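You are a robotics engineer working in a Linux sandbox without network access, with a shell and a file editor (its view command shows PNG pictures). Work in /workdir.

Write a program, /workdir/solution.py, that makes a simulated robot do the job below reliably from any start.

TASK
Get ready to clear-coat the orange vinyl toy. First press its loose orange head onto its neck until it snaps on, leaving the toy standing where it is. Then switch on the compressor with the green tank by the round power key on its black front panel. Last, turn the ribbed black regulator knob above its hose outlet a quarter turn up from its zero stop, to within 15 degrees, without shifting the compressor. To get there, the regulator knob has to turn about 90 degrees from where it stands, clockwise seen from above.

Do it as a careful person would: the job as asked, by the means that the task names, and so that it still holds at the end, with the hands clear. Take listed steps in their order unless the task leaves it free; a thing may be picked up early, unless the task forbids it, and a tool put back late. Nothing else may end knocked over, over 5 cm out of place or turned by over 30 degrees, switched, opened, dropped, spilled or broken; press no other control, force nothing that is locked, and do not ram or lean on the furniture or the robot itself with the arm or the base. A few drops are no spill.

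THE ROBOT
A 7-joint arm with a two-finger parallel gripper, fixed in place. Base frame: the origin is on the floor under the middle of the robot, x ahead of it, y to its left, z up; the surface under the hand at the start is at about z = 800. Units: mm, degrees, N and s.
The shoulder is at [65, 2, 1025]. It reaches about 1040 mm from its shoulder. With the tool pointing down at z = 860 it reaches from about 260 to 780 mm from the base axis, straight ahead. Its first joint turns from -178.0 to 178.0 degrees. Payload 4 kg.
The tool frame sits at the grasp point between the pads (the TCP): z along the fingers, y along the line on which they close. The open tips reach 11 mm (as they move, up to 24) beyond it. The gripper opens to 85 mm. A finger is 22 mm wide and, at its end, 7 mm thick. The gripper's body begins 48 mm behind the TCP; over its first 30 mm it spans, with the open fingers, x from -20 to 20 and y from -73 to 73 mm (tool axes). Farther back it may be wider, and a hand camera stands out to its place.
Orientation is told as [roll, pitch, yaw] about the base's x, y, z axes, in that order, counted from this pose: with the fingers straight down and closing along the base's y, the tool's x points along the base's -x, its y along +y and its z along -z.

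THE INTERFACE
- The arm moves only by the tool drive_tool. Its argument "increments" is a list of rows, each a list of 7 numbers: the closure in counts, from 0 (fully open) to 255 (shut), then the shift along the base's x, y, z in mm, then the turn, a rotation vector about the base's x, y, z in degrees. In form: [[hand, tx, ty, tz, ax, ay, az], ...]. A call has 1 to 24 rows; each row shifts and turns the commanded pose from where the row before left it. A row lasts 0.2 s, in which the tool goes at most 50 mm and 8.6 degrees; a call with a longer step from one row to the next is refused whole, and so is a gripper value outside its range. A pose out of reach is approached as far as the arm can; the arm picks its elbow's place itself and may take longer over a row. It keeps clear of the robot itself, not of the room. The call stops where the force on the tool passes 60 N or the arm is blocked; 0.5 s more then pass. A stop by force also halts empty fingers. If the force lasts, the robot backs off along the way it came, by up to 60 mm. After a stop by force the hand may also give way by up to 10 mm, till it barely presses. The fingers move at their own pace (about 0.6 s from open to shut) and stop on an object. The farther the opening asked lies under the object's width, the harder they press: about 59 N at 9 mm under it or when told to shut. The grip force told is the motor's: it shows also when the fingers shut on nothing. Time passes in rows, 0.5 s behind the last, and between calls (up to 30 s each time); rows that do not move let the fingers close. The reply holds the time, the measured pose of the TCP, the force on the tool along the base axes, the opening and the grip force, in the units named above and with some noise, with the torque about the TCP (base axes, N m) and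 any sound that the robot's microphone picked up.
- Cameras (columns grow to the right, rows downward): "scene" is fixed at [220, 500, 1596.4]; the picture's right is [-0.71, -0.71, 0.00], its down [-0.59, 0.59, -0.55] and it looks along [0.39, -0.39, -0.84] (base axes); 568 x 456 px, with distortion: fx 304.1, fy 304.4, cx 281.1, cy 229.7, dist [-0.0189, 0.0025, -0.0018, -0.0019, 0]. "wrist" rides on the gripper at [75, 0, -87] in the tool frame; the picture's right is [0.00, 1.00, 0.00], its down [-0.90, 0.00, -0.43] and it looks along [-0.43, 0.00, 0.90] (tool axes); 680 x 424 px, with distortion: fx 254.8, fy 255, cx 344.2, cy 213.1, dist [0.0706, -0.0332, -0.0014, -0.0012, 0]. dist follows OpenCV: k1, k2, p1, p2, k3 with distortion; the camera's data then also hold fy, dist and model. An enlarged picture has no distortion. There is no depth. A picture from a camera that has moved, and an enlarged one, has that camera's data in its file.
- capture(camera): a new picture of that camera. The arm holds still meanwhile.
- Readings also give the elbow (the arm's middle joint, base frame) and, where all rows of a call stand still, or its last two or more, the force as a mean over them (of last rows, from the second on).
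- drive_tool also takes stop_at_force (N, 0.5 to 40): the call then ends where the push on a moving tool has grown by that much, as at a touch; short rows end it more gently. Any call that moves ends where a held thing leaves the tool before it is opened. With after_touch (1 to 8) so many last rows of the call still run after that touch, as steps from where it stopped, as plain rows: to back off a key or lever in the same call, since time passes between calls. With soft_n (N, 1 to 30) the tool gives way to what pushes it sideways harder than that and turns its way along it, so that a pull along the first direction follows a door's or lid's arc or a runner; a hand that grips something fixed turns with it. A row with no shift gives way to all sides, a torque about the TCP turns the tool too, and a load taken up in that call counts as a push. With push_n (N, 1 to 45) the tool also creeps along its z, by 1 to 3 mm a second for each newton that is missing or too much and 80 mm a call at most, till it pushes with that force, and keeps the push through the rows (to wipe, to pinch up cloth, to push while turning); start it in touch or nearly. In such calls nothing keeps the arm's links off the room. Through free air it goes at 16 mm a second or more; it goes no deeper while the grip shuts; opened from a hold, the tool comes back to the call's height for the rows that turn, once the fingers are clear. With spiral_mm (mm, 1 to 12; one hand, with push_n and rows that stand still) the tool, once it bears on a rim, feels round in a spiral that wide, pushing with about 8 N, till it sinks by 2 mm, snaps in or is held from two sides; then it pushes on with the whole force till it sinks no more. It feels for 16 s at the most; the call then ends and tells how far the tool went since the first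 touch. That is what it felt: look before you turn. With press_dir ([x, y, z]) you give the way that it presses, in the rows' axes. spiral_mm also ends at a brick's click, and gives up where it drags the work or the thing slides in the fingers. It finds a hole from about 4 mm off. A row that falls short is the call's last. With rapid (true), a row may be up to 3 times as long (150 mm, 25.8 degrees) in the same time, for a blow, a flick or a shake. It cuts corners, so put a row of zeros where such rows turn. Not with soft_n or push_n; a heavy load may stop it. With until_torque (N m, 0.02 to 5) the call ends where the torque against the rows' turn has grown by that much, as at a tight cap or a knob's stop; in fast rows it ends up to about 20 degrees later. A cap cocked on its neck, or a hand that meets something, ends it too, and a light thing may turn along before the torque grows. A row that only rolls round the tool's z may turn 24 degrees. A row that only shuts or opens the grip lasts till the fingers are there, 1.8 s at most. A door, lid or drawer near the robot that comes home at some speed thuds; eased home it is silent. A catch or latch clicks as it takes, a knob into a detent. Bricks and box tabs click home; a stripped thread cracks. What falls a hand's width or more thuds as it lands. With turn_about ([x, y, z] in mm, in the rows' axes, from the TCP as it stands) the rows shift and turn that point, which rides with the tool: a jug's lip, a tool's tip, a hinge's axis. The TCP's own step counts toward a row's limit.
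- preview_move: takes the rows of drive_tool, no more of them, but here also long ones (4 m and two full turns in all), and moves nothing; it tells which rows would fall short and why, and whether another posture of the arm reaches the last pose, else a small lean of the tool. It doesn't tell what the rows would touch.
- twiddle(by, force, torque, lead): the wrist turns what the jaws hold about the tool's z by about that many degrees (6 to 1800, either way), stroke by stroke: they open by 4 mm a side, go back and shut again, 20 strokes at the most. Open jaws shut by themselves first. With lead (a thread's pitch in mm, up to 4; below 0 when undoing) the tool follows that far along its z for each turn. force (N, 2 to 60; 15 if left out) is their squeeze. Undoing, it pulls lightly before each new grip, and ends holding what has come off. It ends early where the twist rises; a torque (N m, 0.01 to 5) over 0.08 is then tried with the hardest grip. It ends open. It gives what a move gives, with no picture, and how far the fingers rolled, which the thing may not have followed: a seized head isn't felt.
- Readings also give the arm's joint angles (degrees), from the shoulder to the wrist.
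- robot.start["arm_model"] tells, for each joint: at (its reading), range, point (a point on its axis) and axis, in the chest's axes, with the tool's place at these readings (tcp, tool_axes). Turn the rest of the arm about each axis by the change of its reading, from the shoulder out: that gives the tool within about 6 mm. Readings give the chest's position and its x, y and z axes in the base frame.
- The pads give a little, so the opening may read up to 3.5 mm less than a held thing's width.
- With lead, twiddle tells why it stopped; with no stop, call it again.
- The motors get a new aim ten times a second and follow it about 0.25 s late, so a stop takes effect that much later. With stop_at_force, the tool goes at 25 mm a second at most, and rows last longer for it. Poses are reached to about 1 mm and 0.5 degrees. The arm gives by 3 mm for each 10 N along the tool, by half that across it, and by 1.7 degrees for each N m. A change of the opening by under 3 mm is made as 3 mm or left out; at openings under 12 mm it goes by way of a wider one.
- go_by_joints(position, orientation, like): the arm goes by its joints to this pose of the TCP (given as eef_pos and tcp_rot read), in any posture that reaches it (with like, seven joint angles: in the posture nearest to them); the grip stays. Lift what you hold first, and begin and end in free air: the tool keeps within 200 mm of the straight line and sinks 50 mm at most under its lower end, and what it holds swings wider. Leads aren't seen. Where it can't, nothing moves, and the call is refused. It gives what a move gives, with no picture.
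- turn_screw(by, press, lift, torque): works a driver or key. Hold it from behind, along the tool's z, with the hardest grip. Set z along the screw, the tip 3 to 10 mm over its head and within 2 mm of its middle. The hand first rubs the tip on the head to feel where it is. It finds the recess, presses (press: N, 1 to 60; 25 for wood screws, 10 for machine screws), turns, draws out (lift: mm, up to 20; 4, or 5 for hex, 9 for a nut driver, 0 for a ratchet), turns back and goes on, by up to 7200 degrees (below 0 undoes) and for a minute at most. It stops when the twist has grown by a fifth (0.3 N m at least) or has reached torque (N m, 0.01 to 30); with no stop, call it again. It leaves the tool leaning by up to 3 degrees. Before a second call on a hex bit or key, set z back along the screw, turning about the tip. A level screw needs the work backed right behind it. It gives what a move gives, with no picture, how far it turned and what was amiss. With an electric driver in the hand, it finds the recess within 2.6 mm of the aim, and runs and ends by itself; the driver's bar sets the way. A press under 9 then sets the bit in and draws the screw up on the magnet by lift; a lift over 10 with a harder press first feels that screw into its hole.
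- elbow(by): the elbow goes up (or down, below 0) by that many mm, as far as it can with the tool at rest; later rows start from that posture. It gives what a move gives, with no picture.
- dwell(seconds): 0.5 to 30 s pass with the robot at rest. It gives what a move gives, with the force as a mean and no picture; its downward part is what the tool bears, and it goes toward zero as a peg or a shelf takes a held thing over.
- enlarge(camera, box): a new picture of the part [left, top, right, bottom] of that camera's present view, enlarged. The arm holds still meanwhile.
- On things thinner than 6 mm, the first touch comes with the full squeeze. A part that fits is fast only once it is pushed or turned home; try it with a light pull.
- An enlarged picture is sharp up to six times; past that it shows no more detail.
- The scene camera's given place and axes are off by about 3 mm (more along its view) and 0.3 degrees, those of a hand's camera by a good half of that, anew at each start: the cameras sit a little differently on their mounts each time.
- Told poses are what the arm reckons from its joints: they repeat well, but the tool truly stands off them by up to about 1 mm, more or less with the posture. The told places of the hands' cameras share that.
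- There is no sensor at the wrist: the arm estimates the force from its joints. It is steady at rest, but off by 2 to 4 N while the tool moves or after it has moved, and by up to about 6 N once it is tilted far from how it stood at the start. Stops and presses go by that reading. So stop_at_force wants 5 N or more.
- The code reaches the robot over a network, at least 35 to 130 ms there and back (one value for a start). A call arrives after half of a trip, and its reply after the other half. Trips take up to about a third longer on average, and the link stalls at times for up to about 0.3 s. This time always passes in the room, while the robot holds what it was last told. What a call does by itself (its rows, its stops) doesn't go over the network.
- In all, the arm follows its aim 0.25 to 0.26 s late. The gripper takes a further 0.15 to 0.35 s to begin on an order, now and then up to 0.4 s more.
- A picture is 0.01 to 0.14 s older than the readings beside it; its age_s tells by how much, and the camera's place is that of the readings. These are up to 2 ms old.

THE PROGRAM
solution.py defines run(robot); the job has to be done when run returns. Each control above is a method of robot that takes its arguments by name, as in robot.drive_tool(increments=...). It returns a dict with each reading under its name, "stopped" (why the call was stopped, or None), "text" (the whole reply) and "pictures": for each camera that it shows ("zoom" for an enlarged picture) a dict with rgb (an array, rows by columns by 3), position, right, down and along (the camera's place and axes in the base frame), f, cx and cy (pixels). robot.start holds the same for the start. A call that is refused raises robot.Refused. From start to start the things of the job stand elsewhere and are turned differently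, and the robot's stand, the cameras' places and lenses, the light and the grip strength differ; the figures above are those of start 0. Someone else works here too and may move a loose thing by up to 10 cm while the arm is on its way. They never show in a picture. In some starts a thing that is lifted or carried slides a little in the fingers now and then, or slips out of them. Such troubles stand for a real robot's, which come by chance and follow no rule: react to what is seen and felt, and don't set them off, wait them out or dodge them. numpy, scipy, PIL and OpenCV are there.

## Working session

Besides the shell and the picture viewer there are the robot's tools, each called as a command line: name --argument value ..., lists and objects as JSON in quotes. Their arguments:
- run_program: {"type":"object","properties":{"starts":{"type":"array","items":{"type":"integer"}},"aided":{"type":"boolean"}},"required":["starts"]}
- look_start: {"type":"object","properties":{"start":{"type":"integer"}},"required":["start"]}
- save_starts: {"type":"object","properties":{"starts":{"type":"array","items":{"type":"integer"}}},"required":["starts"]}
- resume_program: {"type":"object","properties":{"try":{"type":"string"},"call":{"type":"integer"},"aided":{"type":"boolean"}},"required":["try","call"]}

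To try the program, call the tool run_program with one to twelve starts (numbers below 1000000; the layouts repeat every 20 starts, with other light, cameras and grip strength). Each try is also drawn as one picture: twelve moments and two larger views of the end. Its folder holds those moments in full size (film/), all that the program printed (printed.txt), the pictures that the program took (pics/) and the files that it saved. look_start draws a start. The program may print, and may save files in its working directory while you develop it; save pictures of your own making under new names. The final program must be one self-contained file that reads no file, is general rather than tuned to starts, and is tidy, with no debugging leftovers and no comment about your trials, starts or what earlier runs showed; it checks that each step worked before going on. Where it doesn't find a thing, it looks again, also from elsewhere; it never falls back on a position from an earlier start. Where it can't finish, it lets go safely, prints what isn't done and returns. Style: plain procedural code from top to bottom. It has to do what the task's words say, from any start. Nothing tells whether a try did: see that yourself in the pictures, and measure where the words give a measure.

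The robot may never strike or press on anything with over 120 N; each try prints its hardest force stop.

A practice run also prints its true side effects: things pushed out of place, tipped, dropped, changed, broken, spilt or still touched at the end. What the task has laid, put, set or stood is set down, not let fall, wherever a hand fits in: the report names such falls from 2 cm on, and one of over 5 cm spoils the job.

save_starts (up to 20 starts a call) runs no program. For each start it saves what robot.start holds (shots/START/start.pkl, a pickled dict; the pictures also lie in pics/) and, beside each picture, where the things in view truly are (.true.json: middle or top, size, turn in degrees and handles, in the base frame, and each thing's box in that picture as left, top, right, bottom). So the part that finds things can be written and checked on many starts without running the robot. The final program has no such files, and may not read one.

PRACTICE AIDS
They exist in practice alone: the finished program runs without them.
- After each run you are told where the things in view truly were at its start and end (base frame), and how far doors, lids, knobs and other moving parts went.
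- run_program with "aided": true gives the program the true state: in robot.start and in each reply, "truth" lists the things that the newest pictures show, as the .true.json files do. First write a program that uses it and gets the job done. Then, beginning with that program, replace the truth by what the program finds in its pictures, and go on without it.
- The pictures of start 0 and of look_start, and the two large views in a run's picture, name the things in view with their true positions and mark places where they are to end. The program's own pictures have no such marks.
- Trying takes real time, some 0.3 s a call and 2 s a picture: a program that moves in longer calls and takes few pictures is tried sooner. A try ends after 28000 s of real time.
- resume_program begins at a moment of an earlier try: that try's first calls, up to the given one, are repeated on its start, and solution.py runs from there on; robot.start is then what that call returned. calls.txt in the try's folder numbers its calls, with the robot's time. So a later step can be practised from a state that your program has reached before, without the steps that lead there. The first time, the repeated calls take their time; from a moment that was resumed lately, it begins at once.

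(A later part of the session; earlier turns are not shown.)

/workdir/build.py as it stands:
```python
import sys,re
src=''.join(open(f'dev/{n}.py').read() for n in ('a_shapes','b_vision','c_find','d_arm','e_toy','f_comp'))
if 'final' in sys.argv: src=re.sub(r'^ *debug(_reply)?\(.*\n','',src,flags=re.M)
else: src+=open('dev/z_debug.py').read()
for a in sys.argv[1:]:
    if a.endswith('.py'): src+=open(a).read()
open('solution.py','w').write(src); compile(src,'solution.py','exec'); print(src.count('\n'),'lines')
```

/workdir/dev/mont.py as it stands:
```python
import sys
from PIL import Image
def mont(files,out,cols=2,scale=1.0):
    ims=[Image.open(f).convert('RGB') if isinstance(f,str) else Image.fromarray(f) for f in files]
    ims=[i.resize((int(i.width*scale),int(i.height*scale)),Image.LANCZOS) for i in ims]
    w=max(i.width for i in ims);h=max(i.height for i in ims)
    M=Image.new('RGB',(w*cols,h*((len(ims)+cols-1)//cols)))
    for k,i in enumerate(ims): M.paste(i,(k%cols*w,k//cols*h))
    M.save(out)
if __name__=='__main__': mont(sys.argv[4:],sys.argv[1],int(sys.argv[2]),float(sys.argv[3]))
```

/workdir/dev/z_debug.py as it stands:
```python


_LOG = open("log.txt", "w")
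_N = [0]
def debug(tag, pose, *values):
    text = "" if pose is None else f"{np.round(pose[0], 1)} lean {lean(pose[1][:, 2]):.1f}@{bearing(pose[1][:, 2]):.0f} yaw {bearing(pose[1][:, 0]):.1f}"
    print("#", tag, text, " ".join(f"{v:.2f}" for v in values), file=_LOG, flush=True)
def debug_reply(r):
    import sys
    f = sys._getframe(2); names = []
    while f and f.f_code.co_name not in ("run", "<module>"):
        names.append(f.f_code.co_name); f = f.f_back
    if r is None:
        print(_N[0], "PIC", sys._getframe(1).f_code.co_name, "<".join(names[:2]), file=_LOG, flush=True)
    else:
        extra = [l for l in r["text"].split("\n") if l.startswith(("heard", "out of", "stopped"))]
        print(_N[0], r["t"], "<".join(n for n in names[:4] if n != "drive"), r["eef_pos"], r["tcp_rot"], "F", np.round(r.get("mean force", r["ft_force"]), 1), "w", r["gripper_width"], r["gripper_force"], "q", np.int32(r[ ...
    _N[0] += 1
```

```bash
cd /workdir && cut -c1-230 runs/013_start9/log.txt
```

```text
0 0.0 connect [304.7, 220.5, 1215.3] [0.0, 0.0, 0.0] F [0. 0. 0.] w 85.1 0.1 q [ 42   3   1  71   0 104 138] 
1 7.6 swing_to<go_to_lookout<look_around<find_parts [342.4, 254.4, 1150.2] [-0.1, 50.0, -138.0] F [2.  2.8 2.2] w 85.1 0.0 q [ 41 -23   0 124  -1  28   1] 
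2 PIC picture look_around<find_parts
3 PIC close_up find_parts<fit_head_on_toy
# toy [629.1 207.7 864.4] lean 0.0@0 yaw 0.0 0.69 0.52
4 PIC close_up find_parts<fit_head_on_toy
# toy [534.7 185.8 867.9] lean 0.0@0 yaw 0.0 0.29 0.09
# head [535.7 188.  816.1] lean 27.1@123 yaw 2.9 0.18 0.40
# tumbled [538.5 188.9 806.1] lean 131.7@-86 yaw 2.5 0.26
5 PIC picture look_around<find_parts
6 PIC close_up find_parts<fit_head_on_toy
# toy [530.9 170.8 856. ] lean 0.0@0 yaw 0.0 0.25 0.12
# head [533.9 184.1 818.1] lean 0.5@-93 yaw -0.0 0.75 0.60
7 12.7 move<go_over<pick_up_head [532.5, 179.1, 909.7] [-0.1, 30.0, -159.5] F [0.6 0.4 2.2] w 85.1 0.1 q [ 30  20  12 119 -26  11  25] 
8 PIC close_up resting_head<pick_up_head
# head [540.7 179.  821.7] lean 0.3@-124 yaw 0.0 0.94 0.75
9 14.6 move<pick_up_head<fit_head_on_toy [538.9, 178.9, 868.6] [-0.1, 30.0, -159.5] F [-0.3  1.   2.6] w 85.1 0.1 q [ 22  26   2 121 -28   3  28] 
10 PIC close_up resting_head<pick_up_head
# head [540.9 178.9 821. ] lean 0.4@-103 yaw -0.0 0.96 0.81
11 17.6 move<pick_up_head<fit_head_on_toy [539.7, 178.8, 822.7] [-0.1, 30.0, -159.5] F [0.8 0.6 2.6] w 85.1 0.2 q [ 15  33  -6 122 -27  -6  28] 
12 PIC close_up resting_head<pick_up_head
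# head [540.9 178.5 821.3] lean 0.2@96 yaw 0.0 0.88 0.72
13 20.0 set_grip<pick_up_head<fit_head_on_toy [539.7, 178.8, 823.1] [-0.1, 30.0, -159.5] F [1.1 0.3 2.6] w 58.0 58.9 q [ 15  33  -6 122 -27  -6  28] 
14 21.8 move<rise<seat_head [539.8, 178.5, 904.4] [-0.1, 30.0, -159.5] F [-0.5  1.2  0.5] w 58.0 58.6 q [ 30  22  12 119 -30  10  29] 
15 23.1 move<seat_head<fit_head_on_toy [560.9, 183.4, 903.6] [-0.1, 30.1, -160.0] F [0.2 0.9 1. ] w 58.0 59.5 q [ 30  24  14 115 -30  12  28] 
16 PIC close_up seat_head<fit_head_on_toy
# toy [630.4 206.6 862.1] lean 0.0@0 yaw 0.0 0.79 0.70
17 PIC close_up held_head<seat_head
# head [562.9 182.5 901.3] lean 0.6@145 yaw -0.5 0.82 0.72
# held [0.2 1.6 2.8] lean 150.2@-1 yaw 23.3 67.54 24.13 -7.12
18 25.4 move<seat_head<fit_head_on_toy [627.5, 207.1, 896.3] [-0.6, 29.9, -160.3] F [-1.   2.3  2.4] w 58.0 59.6 q [ 30  32  15 102 -29  18  26] 
19 26.7 move<settle<seat_head [628.5, 207.3, 896.6] [-0.6, 29.9, -160.3] F [-0.6  1.6  1.5] w 58.0 59.3 q [ 30  32  15 102 -29  18  26] 
20 PIC close_up held_head<seat_head
# head [630.5 206.3 894. ] lean 0.1@-162 yaw -0.6 0.85 0.79
# held [0.  1.6 3. ] lean 150.2@-1 yaw 23.3 -0.03 0.31 0.14
21 29.4 move<press<seat_head [629.1, 207.7, 887.6] [-0.6, 29.9, -160.3] F [-0.5 -1.   4. ] w 58.0 59.3 q [ 29  33  14 102 -29  17  26] 
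22 31.0 press<seat_head<fit_head_on_toy [627.3, 207.2, 886.3] [-0.6, 29.7, -160.2] F [3.  3.  6.8] w 58.0 59.3 q [ 29  33  14 102 -29  17  26] 
23 32.6 press<seat_head<fit_head_on_toy [627.2, 207.5, 886.2] [-0.5, 29.7, -160.3] F [ 3.3  2.  10.2] w 58.0 59.0 q [ 29  33  14 102 -29  17  26] 
24 34.1 press<seat_head<fit_head_on_toy [627.2, 207.3, 886.1] [-0.5, 29.5, -160.4] F [ 3.2  2.  12.5] w 58.0 59.7 q [ 29  33  14 102 -29  17  26] 
25 35.7 press<seat_head<fit_head_on_toy [627.0, 207.3, 885.4] [-0.3, 29.4, -160.1] F [ 1.4  1.7 13.4] w 58.0 59.4 q [ 29  33  14 102 -29  17  26] ['heard: snap']
26 37.6 move<press<seat_head [626.4, 207.2, 885.8] [-0.2, 29.3, -160.2] F [1.3 1.9 1.3] w 58.0 59.2 q [ 30  33  14 102 -29  17  26] 
27 39.0 set_grip<fit_head_on_toy [626.5, 207.2, 885.9] [-0.2, 29.4, -160.2] F [1.2 1.8 1.9] w 85.1 0.0 q [ 30  33  14 102 -29  17  26] 
28 41.3 move<fit_head_on_toy [589.0, 193.2, 955.5] [-0.2, 29.4, -160.2] F [-0.9  1.1  0.8] w 85.1 0.0 q [ 36  22  22 105 -22  25  20] 
29 PIC close_up fit_head_on_toy
# head [628.3 205.9 882.8] lean 0.6@107 yaw 0.0 0.90 0.78
30 43.2 move<rise<go_to_lookout [589.1, 193.3, 1020.3] [-0.2, 29.4, -160.2] F [0.7 1.5 0.9] w 85.1 0.1 q [ 39  18  26  98 -16  36  14] 
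31 45.8 swing_to<go_to_lookout<look_around<find_compressor [416.4, 130.4, 1149.7] [-0.1, 49.9, -160.0] F [0.3 0.9 1.3] w 85.1 0.0 q [ 17 -23  -1 124  -3  28   4] 
32 PIC picture look_around<find_compressor
33 48.4 swing_to<go_to_lookout<find_compressor<survey_compressor [268.6, 317.9, 1149.8] [0.4, 50.1, -123.1] F [2.5 1.  0.2] w 85.1 0.0 q [ 55 -23   0 124   0  28   0] 
34 PIC close_up find_compressor<survey_compressor
# panel [ 446.6  629.  1003.8] lean 0.0@0 yaw 0.7 0.90
35 51.6 move<survey_compressor [449.2, 429.0, 1114.1] [-0.3, 79.8, -132.3] F [-1.2  1.9  1.2] w 85.1 0.1 q [ 58  14  13 133   3 -47  -5] 
36 54.2 move<look_from<survey_compressor [421.4, 553.7, 1070.6] [0.3, 58.0, -109.2] F [0.2 0.9 0.8] w 85.1 0.0 q [ 16  28 -45 102  67   1 -43] 
37 PIC close_up survey_compressor
# panel [450.7 636.3 998.6] lean 0.0@0 yaw 0.1 0.98
38 57.0 move<look_from<survey_compressor [480.8, 557.2, 1059.8] [-0.4, 62.0, -70.4] F [-0.1  0.5  1.1] w 85.1 0.1 q [   6   83 -111   63   54   63   41] 
39 PIC close_up survey_compressor
# panel [450.1 637.4 998.4] lean 0.0@0 yaw 0.0 0.97
40 59.8 move<look_from<survey_compressor [450.5, 535.1, 1016.1] [5.1, 88.2, -84.9] F [1.  2.7 1.2] w 85.1 0.2 q [ -9  79 -76 104  72 -14  10] 
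41 PIC close_up survey_compressor
# panel [451.2 636.6 998.9] lean 0.0@0 yaw 0.0 0.98
# survey  449.12 636.04 998.14 -0.75 -1.58 -0.54
42 61.9 move<switch_on [419.1, 557.8, 964.0] [0.1, 70.1, -89.6] F [0.8 0.8 0.5] w 0.0 47.9 q [  0  63 -64 104  56  -9  10] 
43 64.1 move<switch_on [419.1, 601.5, 963.9] [0.1, 70.1, -89.6] F [ 1.2 -0.5  0.7] w 0.0 48.1 q [  6  63 -62  98  54  -9  10] 
44 65.4 move<settle<switch_on [418.1, 601.3, 964.3] [0.1, 70.1, -89.6] F [ 2.9 -0.7  0.2] w 0.0 48.5 q [  6  63 -61  99  53  -9  10] 
45 67.6 move<press<switch_on [417.9, 607.3, 963.3] [0.1, 70.1, -89.6] F [-0.6  1.   0.9] w 0.0 48.4 q [  7  63 -61  98  53  -9  10] 
46 69.1 press<switch_on [417.7, 608.2, 965.2] [0.1, 70.0, -89.7] F [ 0.8 -1.2 -1.4] w 0.0 50.6 q [  7  63 -61  98  53  -9  10] 
47 70.7 press<switch_on [417.5, 609.1, 965.4] [0.2, 70.1, -89.7] F [ 1.8 -2.4 -1.2] w 0.0 50.2 q [  7  63 -61  98  53  -9  10] ['heard: click']
48 72.1 move<press<switch_on [417.6, 608.4, 965.6] [0.2, 70.0, -89.6] F [-0.1 -0.5 -1.1] w 0.0 50.1 q [  7  63 -61  98  53  -9  10] 
49 74.0 move<switch_on [418.3, 558.0, 964.5] [0.2, 70.1, -89.6] F [0.8 2.8 0.7] w 0.0 47.9 q [  0  63 -64 104  55  -9  11] 
50 PIC close_up tank_fills<switch_on
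# panel [449.2 635.9 997.4] lean 0.0@0 yaw -0.0 0.97
51 76.2 tank_fills<switch_on [418.3, 558.0, 964.4] [0.1, 70.1, -89.6] F [0.7 2.4 0.8] w 0.0 48.2 q [  0  63 -64 104  55  -9  11] 
52 PIC close_up tank_fills<switch_on
# panel [449.2 635.9 997.4] lean 0.0@0 yaw 0.0 0.98
53 77.8 move<turn_regulator [419.2, 537.6, 1013.7] [0.1, 70.1, -89.8] F [-0.2  3.3 -1.3] w 47.3 0.2 q [ -5  61 -73 105  56  -1   9] 
54 80.5 move<turn_regulator [578.3, 570.7, 1029.7] [0.4, 62.1, -67.6] F [0.6 0.9 0.8] w 47.3 0.1 q [  16   81 -103   27   41   77   67] 
55 84.3 move<turn_regulator [554.6, 628.4, 996.7] [0.4, 62.1, -67.6] F [0.8 0.4 1.2] w 47.3 0.0 q [  22   83 -101   26   41   72   67] 
56 PIC close_up read_knob<turn_regulator
# pointer  270.00 0.25 96.05 0.72
57 85.7 move<turn_regulator [554.6, 628.4, 996.8] [0.4, 62.1, -67.6] F [0.7 0.3 1.2] w 47.3 0.0 q [  22   83 -101   26   41   72   67] 
58 87.6 set_grip<turn_regulator [555.1, 628.5, 996.8] [0.3, 62.1, -68.1] F [-0.6  0.2  1.3] w 28.8 35.5 q [  21   83 -101   27   41   71   67] 
59 91.0 move<turn_regulator [547.7, 627.3, 996.6] [-0.2, 62.2, -99.9] F [3.3 1.8 0.8] w 28.3 33.5 q [  9  68 -73  75  60  18   4] 
60 92.3 set_grip<turn_regulator [547.6, 627.3, 996.6] [-0.2, 62.2, -100.3] F [3.  1.  2.7] w 48.4 0.0 q [  9  67 -72  75  60  17   2] 
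61 PIC close_up read_knob<turn_regulator
# pointer  242.00 0.00 150.32 0.77
62 94.8 move<turn_regulator [554.7, 628.3, 996.3] [0.2, 62.1, -67.9] F [ 0.6 -0.  -0.7] w 48.4 0.0 q [  22   84 -104   26   45   73   66] 
63 96.7 set_grip<turn_regulator [555.0, 628.3, 996.5] [0.3, 62.1, -67.7] F [ 0.5  0.6 -1. ] w 28.8 35.5 q [  22   84 -104   26   45   73   66] 
64 100.0 move<turn_regulator [547.7, 627.5, 996.2] [-0.1, 62.2, -99.9] F [2.8 1.4 0.2] w 28.8 35.3 q [  8  69 -74  75  63  19   2] 
65 101.6 set_grip<turn_regulator [547.6, 627.5, 996.3] [0.0, 62.2, -99.8] F [ 2.3  1.5 -0.1] w 47.6 0.1 q [  8  69 -74  75  63  19   2] 
66 PIC close_up read_knob<turn_regulator
# pointer  210.00 0.00 152.90 0.78
67 104.1 move<turn_regulator [554.7, 628.4, 996.2] [-0.1, 62.0, -68.3] F [2.4 0.6 0.4] w 47.6 0.0 q [  22   84 -106   26   46   73   66] 
68 105.7 set_grip<turn_regulator [555.0, 628.3, 996.4] [0.0, 62.0, -68.2] F [3.3 2.3 0.2] w 29.1 41.4 q [  22   84 -106   26   46   73   66] 
69 109.0 move<turn_regulator [547.8, 627.7, 996.4] [-0.7, 62.1, -100.0] F [5.9 2.9 1. ] w 29.1 41.7 q [  8  71 -78  74  68  22   0] 
70 110.4 set_grip<turn_regulator [546.5, 627.2, 996.4] [0.1, 61.9, -99.8] F [4.5 1.4 1.1] w 47.9 0.0 q [  8  70 -77  75  68  21  -1] 
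71 PIC close_up read_knob<turn_regulator
# pointer  178.00 0.00 153.33 0.78
72 112.6 move<back_off<turn_regulator [535.9, 566.3, 1029.9] [0.1, 62.0, -99.8] F [0.9 3.5 0.7] w 47.9 0.0 q [  0  65 -80  84  65  21  -1] 
73 PIC close_up read_knob<turn_regulator
# pointer  178.00 0.50 149.36 0.76
74 114.9 move<back_off [526.1, 505.4, 1062.7] [0.1, 61.9, -99.8] F [1.7 1.4 1.8] w 47.9 0.0 q [ -9  63 -87  90  63  25   0] 
```

View /workdir/runs/013_start9/film.png

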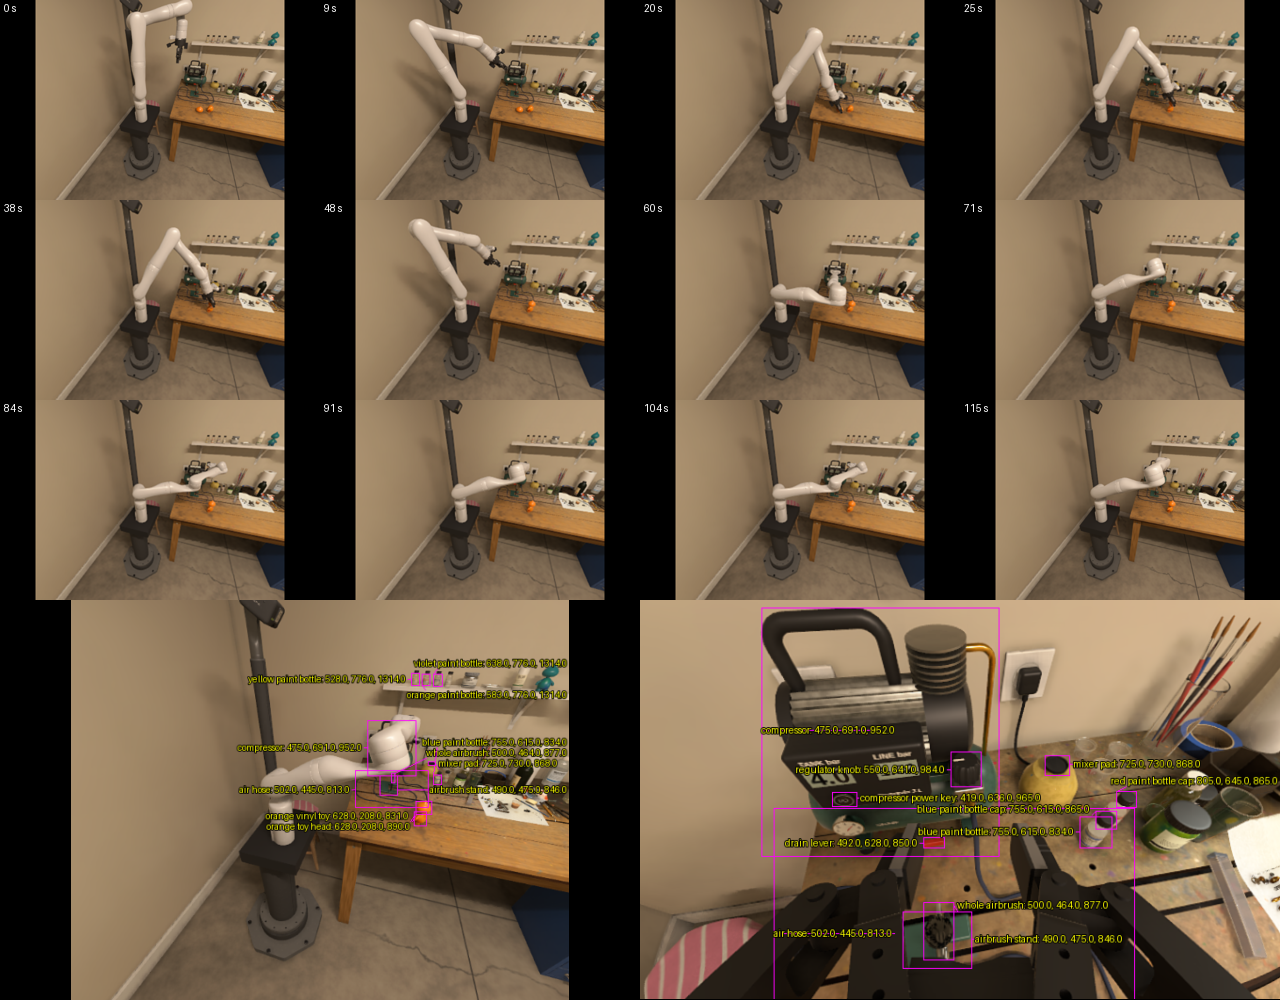

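```bash
cd /workdir && python3 - <<'E'
p='dev/z_debug.py'; s=open(p).read()
s=s.replace('np.int32(r["joint angles"]), extra','" ".join(str(int(a)) for a in r["joint angles"]), "el", int(r["elbow"][2]), extra')
open(p,'w').write(s)
E
python3 build.py
cat > dev/summ.py <<'E'
import sys,re,glob
for d in sorted(glob.glob('runs/*')):
    n=int(d.split('/')[1][:3])
    if not int(sys.argv[1])<=n<=int(sys.argv[2] if len(sys.argv)>2 else 999): continue
    try: L=open(d+'/log.txt').read().split('\n')
    except FileNotFoundError: print(d,'no log'); continue
    el=min(int(m) for l in L for m in re.findall(r' el (\d+)',l)) if any(' el ' in l for l in L) else 0
    ps=[l for l in L if 'press<seat' in l]; pk=[l for l in L if 'press<switch' in l]
    fz=max([float(re.search(r'F \[(.*?)\]',l).group(1).split()[2]) for l in ps] or [0])
    print(d[5:], 'el',el,'press',len(ps),'fz',fz,'key',len(pk),'looks',sum('PIC picture' in l for l in L),'tumb',sum('# tumbled' in l for l in L),'refused',sum('refused' in l for l in L),'oor',sum('out of' in l for l in L),'stops',sum('stopped' in l for l in L),'ptr',[int(float(l.split()[2])) for l in L if l.startswith('# pointer')], 'heard',[m for l in L for m in re.findall(r"heard: (.*?)'",l)])
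E
```

```text
1015 lines
```

run_program --starts '[100,104,105,112,113,117]'

```text
start 100: the program ran to its end; ended at 119 s after 71 calls; force stops 0; side effects: none; picture: runs/014_start100/film.png
truly, at the start (base frame, mm): orange vinyl toy middle [740.0, 251.0, 831.0], turned 60.0 degrees; compressor power key middle [369.0, 586.0, 965.0], slid to -0.0 (shut 0.0, open 2.0); regulator knob middle [500.0, 591.0, 984.0], turned to 0.0 degrees (shut 0.0, open 280.0); orange toy head middle [490.0, 130.0, 828.0], turned 0.0 degrees
truly, at the end (base frame, mm): orange vinyl toy middle [738.0, 251.0, 831.0], turned 60.0 degrees; compressor power key middle [369.0, 586.0, 965.0], slid to -0.0 (shut 0.0, open 2.0); regulator knob middle [500.0, 591.0, 984.0], turned to 91.9 degrees (shut 0.0, open 280.0); spray trigger middle [450.0, 425.0, 897.0], slid to -0.0 (shut 0.0, open 3.0); whole airbrush middle [450.0, 414.0, 877.0], turned 0.0 degrees; drain lever middle [442.0, 578.0, 850.0], turned to -0.0 degrees (shut 0.0, open 90.0); compressor middle [425.0, 641.0, 952.0], turned 0.0 degrees; airbrush stand middle [440.0, 425.0, 846.0], turned 0.0 degrees; air hose middle [452.0, 395.0, 813.0]; blue paint bottle cap middle [705.0, 565.0, 865.0], turned 0.0 degrees; blue paint bottle middle [705.0, 565.0, 834.0], turned 0.0 degrees; mixer pad middle [675.0, 680.0, 868.0], slid to -0.0 (shut 0.0, open 3.0); red paint bottle cap middle [755.0, 595.0, 865.0], turned 0.0 degrees; orange toy head middle [738.0, 251.0, 890.0], turned 5.0 degrees; paint mixer middle [675.0, 680.0, 830.0], turned 0.0 degrees; red paint bottle middle [755.0, 595.0, 834.0], turned 0.0 degrees
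truly, parts that move: compressor power key slides from 0 (shut) to 2 (open) mm: -0 at the start, -0 to 1.4 on the way, -0 at the end; regulator knob turns from 0 (shut) to 280 (open) degrees: 0 at the start, 0 to 91.9 on the way, 91.9 at the end; spray trigger slides from 0 (shut) to 3 (open) mm: -0 at the start, -0 to -0 on the way, -0 at the end; drain lever turns from 0 (shut) to 90 (open) degrees: -0 at the start, -0 to -0 on the way, -0 at the end; mixer pad slides from 0 (shut) to 3 (open) mm: -0 at the start, -0 to -0 on the way, -0 at the end
Done: the head is on, the compressor runs and the regulator is a quarter turn up.

start 104: the program ran to its end; ended at 138 s after 87 calls; force stops 0; side effects: none; picture: runs/014_start104/film.png
truly, at the start (base frame, mm): orange vinyl toy middle [874.0, 70.0, 831.0], turned 167.0 degrees; regulator knob middle [550.0, 541.0, 984.0], turned to 0.0 degrees (shut 0.0, open 280.0); yellow paint bottle middle [405.0, 676.0, 1314.0], turned 0.0 degrees
truly, at the end (base frame, mm): orange vinyl toy middle [873.0, 71.0, 831.0], turned 167.0 degrees; compressor power key middle [419.0, 536.0, 965.0], slid to -0.0 (shut 0.0, open 2.0); regulator knob middle [550.0, 541.0, 984.0], turned to 91.9 degrees (shut 0.0, open 280.0); whole airbrush middle [500.0, 364.0, 877.0], turned 0.0 degrees; drain lever middle [492.0, 528.0, 850.0], turned to -0.0 degrees (shut 0.0, open 90.0); compressor middle [475.0, 591.0, 952.0], turned 0.0 degrees; airbrush stand middle [490.0, 375.0, 846.0], turned 0.0 degrees; air hose middle [502.0, 345.0, 813.0]; blue paint bottle cap middle [755.0, 515.0, 865.0], turned 0.0 degrees; blue paint bottle middle [755.0, 515.0, 834.0], turned 0.0 degrees; mixer pad middle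 [725.0, 630.0, 868.0], slid to -0.0 (shut 0.0, open 3.0); violet paint bottle middle [515.0, 676.0, 1314.0], turned 0.0 degrees; red paint bottle cap middle [805.0, 545.0, 865.0], turned 0.0 degrees; white paint bottle middle [570.0, 676.0, 1314.0], turned 0.0 degrees; orange paint bottle middle [460.0, 676.0, 1314.0], turned 0.0 degrees; paint mixer middle [725.0, 630.0, 830.0], turned 0.0 degrees
truly, parts that move: regulator knob turns from 0 (shut) to 280 (open) degrees: 0 at the start, 0 to 91.9 on the way, 91.9 at the end; compressor power key slides from 0 (shut) to 2 (open) mm: -0 at the start, -0 to 1.1 on the way, -0 at the end; spray trigger slides from 0 (shut) to 3 (open) mm: -0 at the start, -0 to -0 on the way, -0 at the end; drain lever turns from 0 (shut) to 90 (open) degrees: -0 at the start, -0 to -0 on the way, -0 at the end; mixer pad slides from 0 (shut) to 3 (open) mm: -0 at the start, -0 to -0 on the way, -0 at the end
Done: the head is on, the compressor runs and the regulator is a quarter turn up.

start 105: the program ran to its end; ended at 116 s after 73 calls; force stops 0; side effects: none; picture: runs/014_start105/film.png
truly, at the start (base frame, mm): orange vinyl toy middle [590.0, 154.0, 831.0], turned -81.0 degrees; compressor power key middle [369.0, 586.0, 965.0], slid to -0.0 (shut 0.0, open 2.0); regulator knob middle [500.0, 591.0, 984.0], turned to 0.0 degrees (shut 0.0, open 280.0); orange toy head middle [490.0, 130.0, 828.0], turned 0.0 degrees
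truly, at the end (base frame, mm): orange vinyl toy middle [588.0, 153.0, 831.0], turned -80.0 degrees; compressor power key middle [369.0, 586.0, 965.0], slid to -0.0 (shut 0.0, open 2.0); regulator knob middle [500.0, 591.0, 984.0], turned to 90.9 degrees (shut 0.0, open 280.0); whole airbrush middle [450.0, 414.0, 877.0], turned 0.0 degrees; drain lever middle [442.0, 578.0, 850.0], turned to -0.0 degrees (shut 0.0, open 90.0); compressor middle [425.0, 641.0, 952.0], turned 0.0 degrees; airbrush stand middle [440.0, 425.0, 846.0], turned 0.0 degrees; air hose middle [452.0, 395.0, 813.0]; blue paint bottle cap middle [705.0, 565.0, 865.0], turned 0.0 degrees; blue paint bottle middle [705.0, 565.0, 834.0], turned 0.0 degrees; mixer pad middle [675.0, 680.0, 868.0], slid to -0.0 (shut 0.0, open 3.0); red paint bottle cap middle [755.0, 595.0, 865.0], turned 0.0 degrees; orange toy head middle [588.0, 153.0, 890.0], turned 0.0 degrees; paint mixer middle [675.0, 680.0, 830.0], turned 0.0 degrees; red paint bottle middle [755.0, 595.0, 834.0], turned 0.0 degrees; green paint jar cap middle [814.0, 547.0, 872.0], turned 75.0 degrees
truly, parts that move: compressor power key slides from 0 (shut) to 2 (open) mm: -0 at the start, -0 to 0.7 on the way, -0 at the end; regulator knob turns from 0 (shut) to 280 (open) degrees: 0 at the start, 0 to 90.9 on the way, 90.9 at the end; spray trigger slides from 0 (shut) to 3 (open) mm: -0 at the start, -0 to -0 on the way, -0 at the end; drain lever turns from 0 (shut) to 90 (open) degrees: -0 at the start, -0 to -0 on the way, -0 at the end; mixer pad slides from 0 (shut) to 3 (open) mm: -0 at the start, -0 to -0 on the way, -0 at the end
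Done: the head is on, the compressor runs and the regulator is a quarter turn up.

start 112: the program ran to its end; ended at 119 s after 76 calls; force stops 0; side effects: none; picture: runs/014_start112/film.png
truly, at the start (base frame, mm): orange vinyl toy middle [678.0, -420.0, 831.0], turned 112.0 degrees; regulator knob middle [807.0, 100.0, 984.0], turned to 0.0 degrees (shut 0.0, open 280.0)
truly, at the end (base frame, mm): orange vinyl toy middle [676.0, -420.0, 831.0], turned 113.0 degrees; compressor power key middle [711.0, 189.0, 965.0], slid to -0.0 (shut 0.0, open 2.0); regulator knob middle [807.0, 100.0, 984.0], turned to 90.7 degrees (shut 0.0, open 280.0); whole airbrush middle [647.0, 11.0, 877.0], turned -45.0 degrees; drain lever middle [757.0, 132.0, 850.0], turned to -0.0 degrees (shut 0.0, open 90.0); compressor middle [789.0, 189.0, 952.0], turned -45.0 degrees; airbrush stand middle [647.0, 25.0, 846.0], turned -45.0 degrees; air hose middle [635.0, -5.0, 813.0]; blue paint bottle cap middle [933.0, -63.0, 865.0], turned -45.0 degrees; violet paint bottle middle [870.0, 164.0, 1314.0], turned -45.0 degrees; orange paint bottle middle [831.0, 203.0, 1314.0], turned -45.0 degrees; white paint bottle middle [909.0, 125.0, 1314.0], turned -45.0 degrees; blue paint bottle middle [933.0, -63.0, 834.0], turned -45.0 degrees; yellow paint bottle middle [793.0, 241.0, 1314.0], turned -45.0 degrees; mixer pad middle [993.0, 39.0, 868.0], slid to -0.0 (shut 0.0, open 3.0); violet paint bottle cap middle [870.0, 164.0, 1345.0], turned -45.0 degrees
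truly, parts that move: regulator knob turns from 0 (shut) to 280 (open) degrees: 0 at the start, 0 to 90.7 on the way, 90.7 at the end; compressor power key slides from 0 (shut) to 2 (open) mm: -0 at the start, -0 to 1 on the way, -0 at the end; spray trigger slides from 0 (shut) to 3 (open) mm: -0 at the start, -0 to -0 on the way, -0 at the end; drain lever turns from 0 (shut) to 90 (open) degrees: -0 at the start, -0 to -0 on the way, -0 at the end; mixer pad slides from 0 (shut) to 3 (open) mm: -0 at the start, -0 to -0 on the way, -0 at the end
Done: the head is on, the compressor runs and the regulator is a quarter turn up.

start 113: the program ran to its end; ended at 127 s after 91 calls; force stops 0; side effects: none; picture: runs/014_start113/film.png
truly, at the start (base frame, mm): orange vinyl toy middle [70.0, -796.0, 831.0], turned -48.0 degrees; compressor power key middle [586.0, -369.0, 965.0], slid to -0.0 (shut 0.0, open 2.0); regulator knob middle [591.0, -500.0, 984.0], turned to 0.0 degrees (shut 0.0, open 280.0); spray trigger middle [425.0, -450.0, 897.0], slid to -0.0 (shut 0.0, open 3.0); whole airbrush middle [414.0, -450.0, 877.0], turned -90.0 degrees; yellow paint bottle middle [682.0, -390.0, 1314.0], turned -90.0 degrees; yellow paint bottle cap middle [682.0, -390.0, 1345.0], turned -90.0 degrees
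truly, at the end (base frame, mm): orange vinyl toy middle [70.0, -795.0, 831.0], turned -48.0 degrees; compressor power key middle [586.0, -369.0, 965.0], slid to -0.0 (shut 0.0, open 2.0); regulator knob middle [591.0, -500.0, 984.0], turned to 89.9 degrees (shut 0.0, open 280.0); whole airbrush middle [414.0, -450.0, 877.0], turned -90.0 degrees; drain lever middle [578.0, -442.0, 850.0], turned to -0.0 degrees (shut 0.0, open 90.0); compressor middle [641.0, -425.0, 952.0], turned -90.0 degrees; airbrush stand middle [425.0, -440.0, 846.0], turned -90.0 degrees; air hose middle [395.0, -452.0, 813.0]; blue paint bottle cap middle [565.0, -705.0, 865.0], turned -90.0 degrees; violet paint bottle middle [682.0, -500.0, 1314.0], turned -90.0 degrees; orange paint bottle middle [682.0, -445.0, 1314.0], turned -90.0 degrees; white paint bottle middle [682.0, -555.0, 1314.0], turned -90.0 degrees; blue paint bottle middle [565.0, -705.0, 834.0], turned -90.0 degrees; yellow paint bottle middle [682.0, -390.0, 1314.0], turned -90.0 degrees; mixer pad middle [680.0, -675.0, 868.0], slid to -0.0 (shut 0.0, open 3.0); orange paint bottle cap middle [682.0, -445.0, 1345.0], turned -90.0 degrees
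truly, parts that move: compressor power key slides from 0 (shut) to 2 (open) mm: -0 at the start, -0 to 0.4 on the way, -0 at the end; regulator knob turns from 0 (shut) to 280 (open) degrees: 0 at the start, 0 to 89.9 on the way, 89.9 at the end; spray trigger slides from 0 (shut) to 3 (open) mm: -0 at the start, -0 to -0 on the way, -0 at the end; drain lever turns from 0 (shut) to 90 (open) degrees: -0 at the start, -0 to -0 on the way, -0 at the end; mixer pad slides from 0 (shut) to 3 (open) mm: -0 at the start, -0 to -0 on the way, -0 at the end
Done: the head is on, the compressor runs and the regulator is a quarter turn up.

start 117: the program ran to its end; ended at 28 s after 16 calls; force stops 0; side effects: toy orange/cap is still touched; picture: runs/014_start117/film.png
truly, at the start (base frame, mm): orange vinyl toy middle [852.0, 148.0, 831.0], turned 114.0 degrees; compressor power key middle [369.0, 586.0, 965.0], slid to -0.0 (shut 0.0, open 2.0); regulator knob middle [500.0, 591.0, 984.0], turned to 0.0 degrees (shut 0.0, open 280.0); whole airbrush middle [450.0, 414.0, 877.0], turned 0.0 degrees
truly, at the end (base frame, mm): orange vinyl toy middle [852.0, 148.0, 831.0], turned 114.0 degrees; orange toy head middle [590.0, 135.0, 915.0], turned -24.0 degrees; air hose middle [452.0, 395.0, 813.0]; whole airbrush middle [450.0, 414.0, 877.0], turned 0.0 degrees; airbrush stand middle [440.0, 425.0, 846.0], turned 0.0 degrees; needle case middle [855.0, 434.0, 808.0], turned 159.0 degrees
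truly, parts that move: compressor power key slides from 0 (shut) to 2 (open) mm: -0 at the start, -0 to -0 on the way, -0 at the end; regulator knob turns from 0 (shut) to 280 (open) degrees: 0 at the start, 0 to 0 on the way, 0 at the end; drain lever turns from 0 (shut) to 90 (open) degrees: -0 at the start, -0 to -0 on the way, -0 at the end; spray trigger slides from 0 (shut) to 3 (open) mm: -0 at the start, -0 to -0 on the way, -0 at the end
Not done: snap the head on, switch the compressor on, turn the regulator knob (could not seat).
```

```bash
cd /workdir && python3 dev/summ.py 14; tail -12 runs/014_start117/log.txt | cut -c1-260; grep -E "press<seat|# held" runs/014_start104/log.txt | cut -c1-150;  grep -E "^#" runs/014_start113/log.txt | head -30| cut -c1-150
```

```text
014_start100 el 1253 press 6 fz 11.9 key 3 looks 2 tumb 0 refused 0 oor 0 stops 0 ptr [271, 241, 211, 179, 179] heard ['snap', 'click']
014_start104 el 1199 press 5 fz 9.7 key 4 looks 4 tumb 5 refused 0 oor 0 stops 0 ptr [270, 241, 209, 178, 178] heard ['snap', 'click']
014_start105 el 1252 press 7 fz 14.7 key 3 looks 2 tumb 0 refused 0 oor 0 stops 0 ptr [270, 242, 211, 180, 180] heard ['snap', 'click']
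014_start112 el 1226 press 6 fz 13.4 key 4 looks 3 tumb 0 refused 4 oor 0 stops 0 ptr [227, 198, 167, 134, 136] heard ['snap', 'click']
014_start113 el 1226 press 6 fz 11.9 key 3 looks 4 tumb 0 refused 9 oor 0 stops 0 ptr [181, 152, 120, 91, 91] heard ['snap', 'click']
014_start117 el 1158 press 0 fz 0 key 0 looks 2 tumb 1 refused 0 oor 2 stops 0 ptr [] heard []
8 PIC close_up resting_head<pick_up_head
# head [488.6 131.4 820.9] lean 1.4@-77 yaw 0.0 0.89 0.91
9 16.6 move<pick_up_head<fit_head_on_toy [488.4, 132.9, 867.4] [-0.1, -45.0, -94.8] F [-0.1 -2.4 -2.2] w 85.2 0.1 q 64 60 53 80 -5 77 66 el 1225 
10 PIC close_up resting_head<pick_up_head
# head [488.5 131.  820.4] lean 8.3@-92 yaw 0.0 0.81 0.88
11 19.7 move<pick_up_head<fit_head_on_toy [488.5, 132.5, 822.7] [-0.1, -45.0, -94.8] F [ 0.6 -1.6 -1.5] w 85.2 0.0 q 64 65 52 81 -7 74 65 el 1198 
12 PIC close_up resting_head<pick_up_head
# head [488.9 131.2 821.4] lean 0.9@-53 yaw 0.0 0.89 0.72
13 22.1 set_grip<pick_up_head<fit_head_on_toy [488.6, 132.7, 823.2] [0.0, -45.0, -94.8] F [ 0.3 -1.5 -1.4] w 58.8 52.7 q 64 65 52 81 -7 74 65 el 1197 
14 23.9 move<rise<seat_head [488.8, 132.6, 904.3] [0.0, -45.0, -94.8] F [-0.6 -0.8 -3.1] w 58.8 51.9 q 65 58 55 78 -4 81 68 el 1242 
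15 26.6 move<seat_head<fit_head_on_toy [589.7, 132.7, 905.3] [0.9, -44.0, -120.3] F [-1.4 -2.1 -1.8] w 58.8 52.2 q 31 71 22 25 8 118 45 el 1158 ['out of reach, approached as far as the arm can: row 6 (row 6: joint 6 at its end (1 is at the shoulder); short by 
16 27.6 move<back_off [591.2, 137.4, 910.4] [2.0, -43.4, -120.5] F [-0.2 -3.2 -2.8] w 58.8 52.2 q 33 71 31 26 2 117 47 el 1158 ['out of reach, approached as far as the arm can: row 2 (row 2: joint 6 at its end (1 is at the shoulder); short by 11.0 mm and 0.0 d
# held [-0.4 -0.3  3.6] lean 150.2@-1 yaw 11.1 74.08 6.08 -8.97
# held [-0.4 -0.   3.8] lean 150.2@-1 yaw 11.1 -0.58 0.41 -0.16
34 50.2 move<press<seat_head [871.2, 69.3, 886.0] [-0.6, 30.0, -175.3] F [0.5 1.  1.2] w 58.0 49.9 q 2 58 -4 48 4 43 -1 el 1243 
35 51.8 press<seat_head<fit_head_on_toy [869.9, 69.7, 886.1] [-0.5, 29.9, -175.3] F [1.2 1.4 3.9] w 58.0 50.7 q 3 58 -4 48 4 43 -1 el 1245 
36 53.4 press<seat_head<fit_head_on_toy [869.7, 69.8, 886.0] [-0.5, 29.9, -175.3] F [2.1 0.9 7.5] w 58.0 50.7 q 3 58 -4 48 4 43 -2 el 1245 
37 55.0 press<seat_head<fit_head_on_toy [869.9, 69.9, 885.2] [-0.4, 29.7, -175.2] F [3.  0.5 9.7] w 58.0 50.2 q 3 58 -4 48 4 43 -2 el 1243 ['heard: sn
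38 57.0 move<press<seat_head [870.0, 70.9, 884.9] [-0.4, 29.5, -175.2] F [ 0.3  0.4 -0.2] w 58.0 50.0 q 3 58 -4 47 4 44 -2 el 1243 
# refused  
# refused  
# toy [ 131.8 -481.   865.6] lean 0.0@0 yaw 0.0 0.32 0.10
# head [ 130.9 -488.5  823.5] lean 0.1@-135 yaw 0.0 0.95 0.94
# toy [  71.7 -792.7  863.2] lean 0.0@0 yaw 0.0 0.38 0.24
# toy [  63.9 -781.4  863.9] lean 0.0@0 yaw 0.0 0.62 0.78
# head [ 129.9 -489.9  819.5] lean 0.2@152 yaw 0.0 0.98 0.80
# head [ 130.2 -489.8  819.3] lean 0.1@-177 yaw -0.0 0.98 0.78
# head [ 130.  -489.9  819.2] lean 0.3@-22 yaw 0.0 0.92 0.83
# toy [  69.6 -795.4  859.6] lean 0.0@0 yaw 0.0 0.86 0.81
# head [  64.5 -714.9  900.9] lean 0.4@157 yaw -7.9 0.89 0.79
# held [-0.2  0.   3.8] lean 149.6@1 yaw -82.7 5.11 -80.50 -9.34
# head [  69.1 -795.1  891.3] lean 0.2@96 yaw -8.0 0.90 0.88
# held [-0.4 -0.1  3.6] lean 149.6@1 yaw -82.6 0.42 -0.28 0.32
# head [  70.  -795.   880.4] lean 0.3@-36 yaw 0.0 0.97 0.78
# refused  
# refused  
# panel [ 432.7 -317.8  988. ] lean 0.0@0 yaw -91.0 0.46
# panel [ 434.8 -394.4  994.1] lean 0.0@0 yaw -83.6 0.19
# panel [ 423.3 -397.7  998.7] lean 0.0@0 yaw -99.4 0.22
# panel [ 419.3 -388.1  981.2] lean 0.0@0 yaw -166.0 0.28
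# panel [ 395.9 -473.6  995.8] lean 0.0@0 yaw 172.5 0.15
# panel [ 418.1 -372.   985.9] lean 0.0@0 yaw -113.8 0.31
# panel [ 423.  -398.7  997.3] lean 0.0@0 yaw -105.6 0.18
# panel [ 422.6 -316.9  991.8] lean 0.0@0 yaw -61.4 0.25
# refused  
# refused  
# panel [ 409.5 -336.4 1000.7] lean 0.0@0 yaw -89.9 0.38
# panel [ 308.7 -333.6  998.5] lean 0.0@0 yaw -108.8 0.45
# panel [ 405.  -401.5  999.4] lean 0.0@0 yaw -174.7 0.16
```

```bash
cd /workdir && head -14 runs/014_start117/log.txt | cut -c1-200; grep -v "^# panel" runs/014_start113/log.txt | grep -E "refused|swing|PIC pic|connect|find_compr" | cut -c1-200; ls runs/014_start117/pics | head -20; grep -n -i "refus" runs/014_start113/calls.txt | head -4 | cut -c1-400
```

```text
0 0.0 connect [253.9, 276.7, 1236.9] [-0.1, 0.0, 0.0] F [0. 0. 0.] w 85.2 0.2 q 55 5 0 65 0 109 125 el 1444 
1 7.0 swing_to<go_to_lookout<look_around<find_parts [278.3, 311.9, 1150.0] [0.6, 50.0, -124.4] F [-1.2  1.9  0.8] w 85.2 0.0 q 54 -23 0 124 0 28 1 el 1411 
2 PIC picture look_around<find_parts
3 PIC close_up find_parts<fit_head_on_toy
# toy [848.4 147.4 865.7] lean 0.0@0 yaw 0.0 0.81 0.90
4 PIC picture look_around<find_parts
5 PIC close_up find_parts<fit_head_on_toy
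# toy [489.6 128.2 863. ] lean 0.0@0 yaw 0.0 0.27 0.17
# head [488.6 136.6 822.5] lean 26.7@-85 yaw 0.4 0.38 0.21
# tumbled [488.5 136.8 822.2] lean 97.1@85 yaw -6.9 0.93
6 12.7 swing_to<go_over<pick_up_head<fit_head_on_toy [460.1, 127.6, 989.8] [0.0, -44.8, -95.0] F [-0.3 -2.3 -1.5] w 85.2 0.0 q 69 49 59 79 0 88 70 el 1295 
7 14.5 move<go_over<pick_up_head [488.8, 137.2, 909.9] [-0.1, -45.0, -94.8] F [-0.8 -1.7 -1. ] w 85.2 0.1 q 65 57 56 78 -4 82 68 el 1244 
8 PIC close_up resting_head<pick_up_head
# head [488.6 131.4 820.9] lean 1.4@-77 yaw 0.0 0.89 0.91
0 0.0 connect [280.8, -250.3, 1215.3] [0.0, 0.0, -0.1] F [0. 0. 0.] w 85.2 0.0 q -24 3 27 71 -1 104 -128 el 1444 
# refused  
# refused  
1 7.3 swing_to<go_to_lookout<look_around<find_parts [272.1, -240.3, 1219.4] [-0.2, 9.8, 131.3] F [ 0.9 -0.2 -1.3] w 85.2 0.0 q -43 -5 4 80 0 95 0 el 1444 
2 PIC picture look_around<find_parts
5 PIC picture look_around<find_parts
33 51.5 swing_to<go_to_lookout<look_around<find_compressor [65.6, -379.9, 1150.3] [0.1, 50.1, 90.8] F [ 0.2 -2.  -3.3] w 84.9 0.0 q -93 -23 -2 124 -5 28 5 el 1411 
34 PIC picture look_around<find_compressor
# refused  
# refused  
35 55.8 swing_to<go_to_lookout<find_compressor<survey_compressor [294.2, -218.6, 1219.8] [0.0, 10.2, 136.9] F [-0.2 -0.5 -0.9] w 84.9 0.1 q -47 -5 -3 80 0 94 0 el 1444 
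36 PIC close_up find_compressor<survey_compressor
# refused  
# refused  
37 57.9 swing_to<go_to_lookout<find_compressor<survey_compressor [238.2, -265.4, 1219.4] [-0.2, 10.1, 123.8] F [ 1.  -0.2 -1.6] w 84.9 0.1 q -52 -5 3 80 0 94 0 el 1444 
38 PIC close_up find_compressor<survey_compressor
# refused  
# refused  
39 59.8 swing_to<go_to_lookout<find_compressor<survey_compressor [184.2, -295.0, 1220.1] [-0.2, 10.0, 112.8] F [ 1.6  0.2 -2.6] w 84.9 0.0 q -63 -5 3 80 0 94 0 el 1444 
40 PIC close_up find_compressor<survey_compressor
41 PIC picture look_around<find_compressor
# refused  
42 62.9 swing_to<go_to_lookout<find_compressor<survey_compressor [365.5, -171.6, 1220.1] [0.0, 34.9, 150.5] F [-1.1  0.5 -2.2] w 84.9 0.1 q -29 -19 0 99 0 64 0 el 1423 
43 PIC close_up find_compressor<survey_compressor
000_scene.json
000_scene.png
000_wrist.json
000_wrist.png
003_wrist.json
003_wrist.png
004_zoom.json
004_zoom.png
005_scene.json
005_scene.png
006_zoom.json
006_zoom.png
010_zoom.json
010_zoom.png
012_zoom.json
012_zoom.png
015_zoom.json
015_zoom.png
```

```bash
cd /workdir && d=runs/014_start117/pics; python3 dev/mont.py /tmp/m.png 3 0.65 $d/000_scene.png $d/003_wrist.png $d/005_scene.png $d/006_zoom.png $d/010_zoom.png $d/012_zoom.png
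```

```text
(no output)
```

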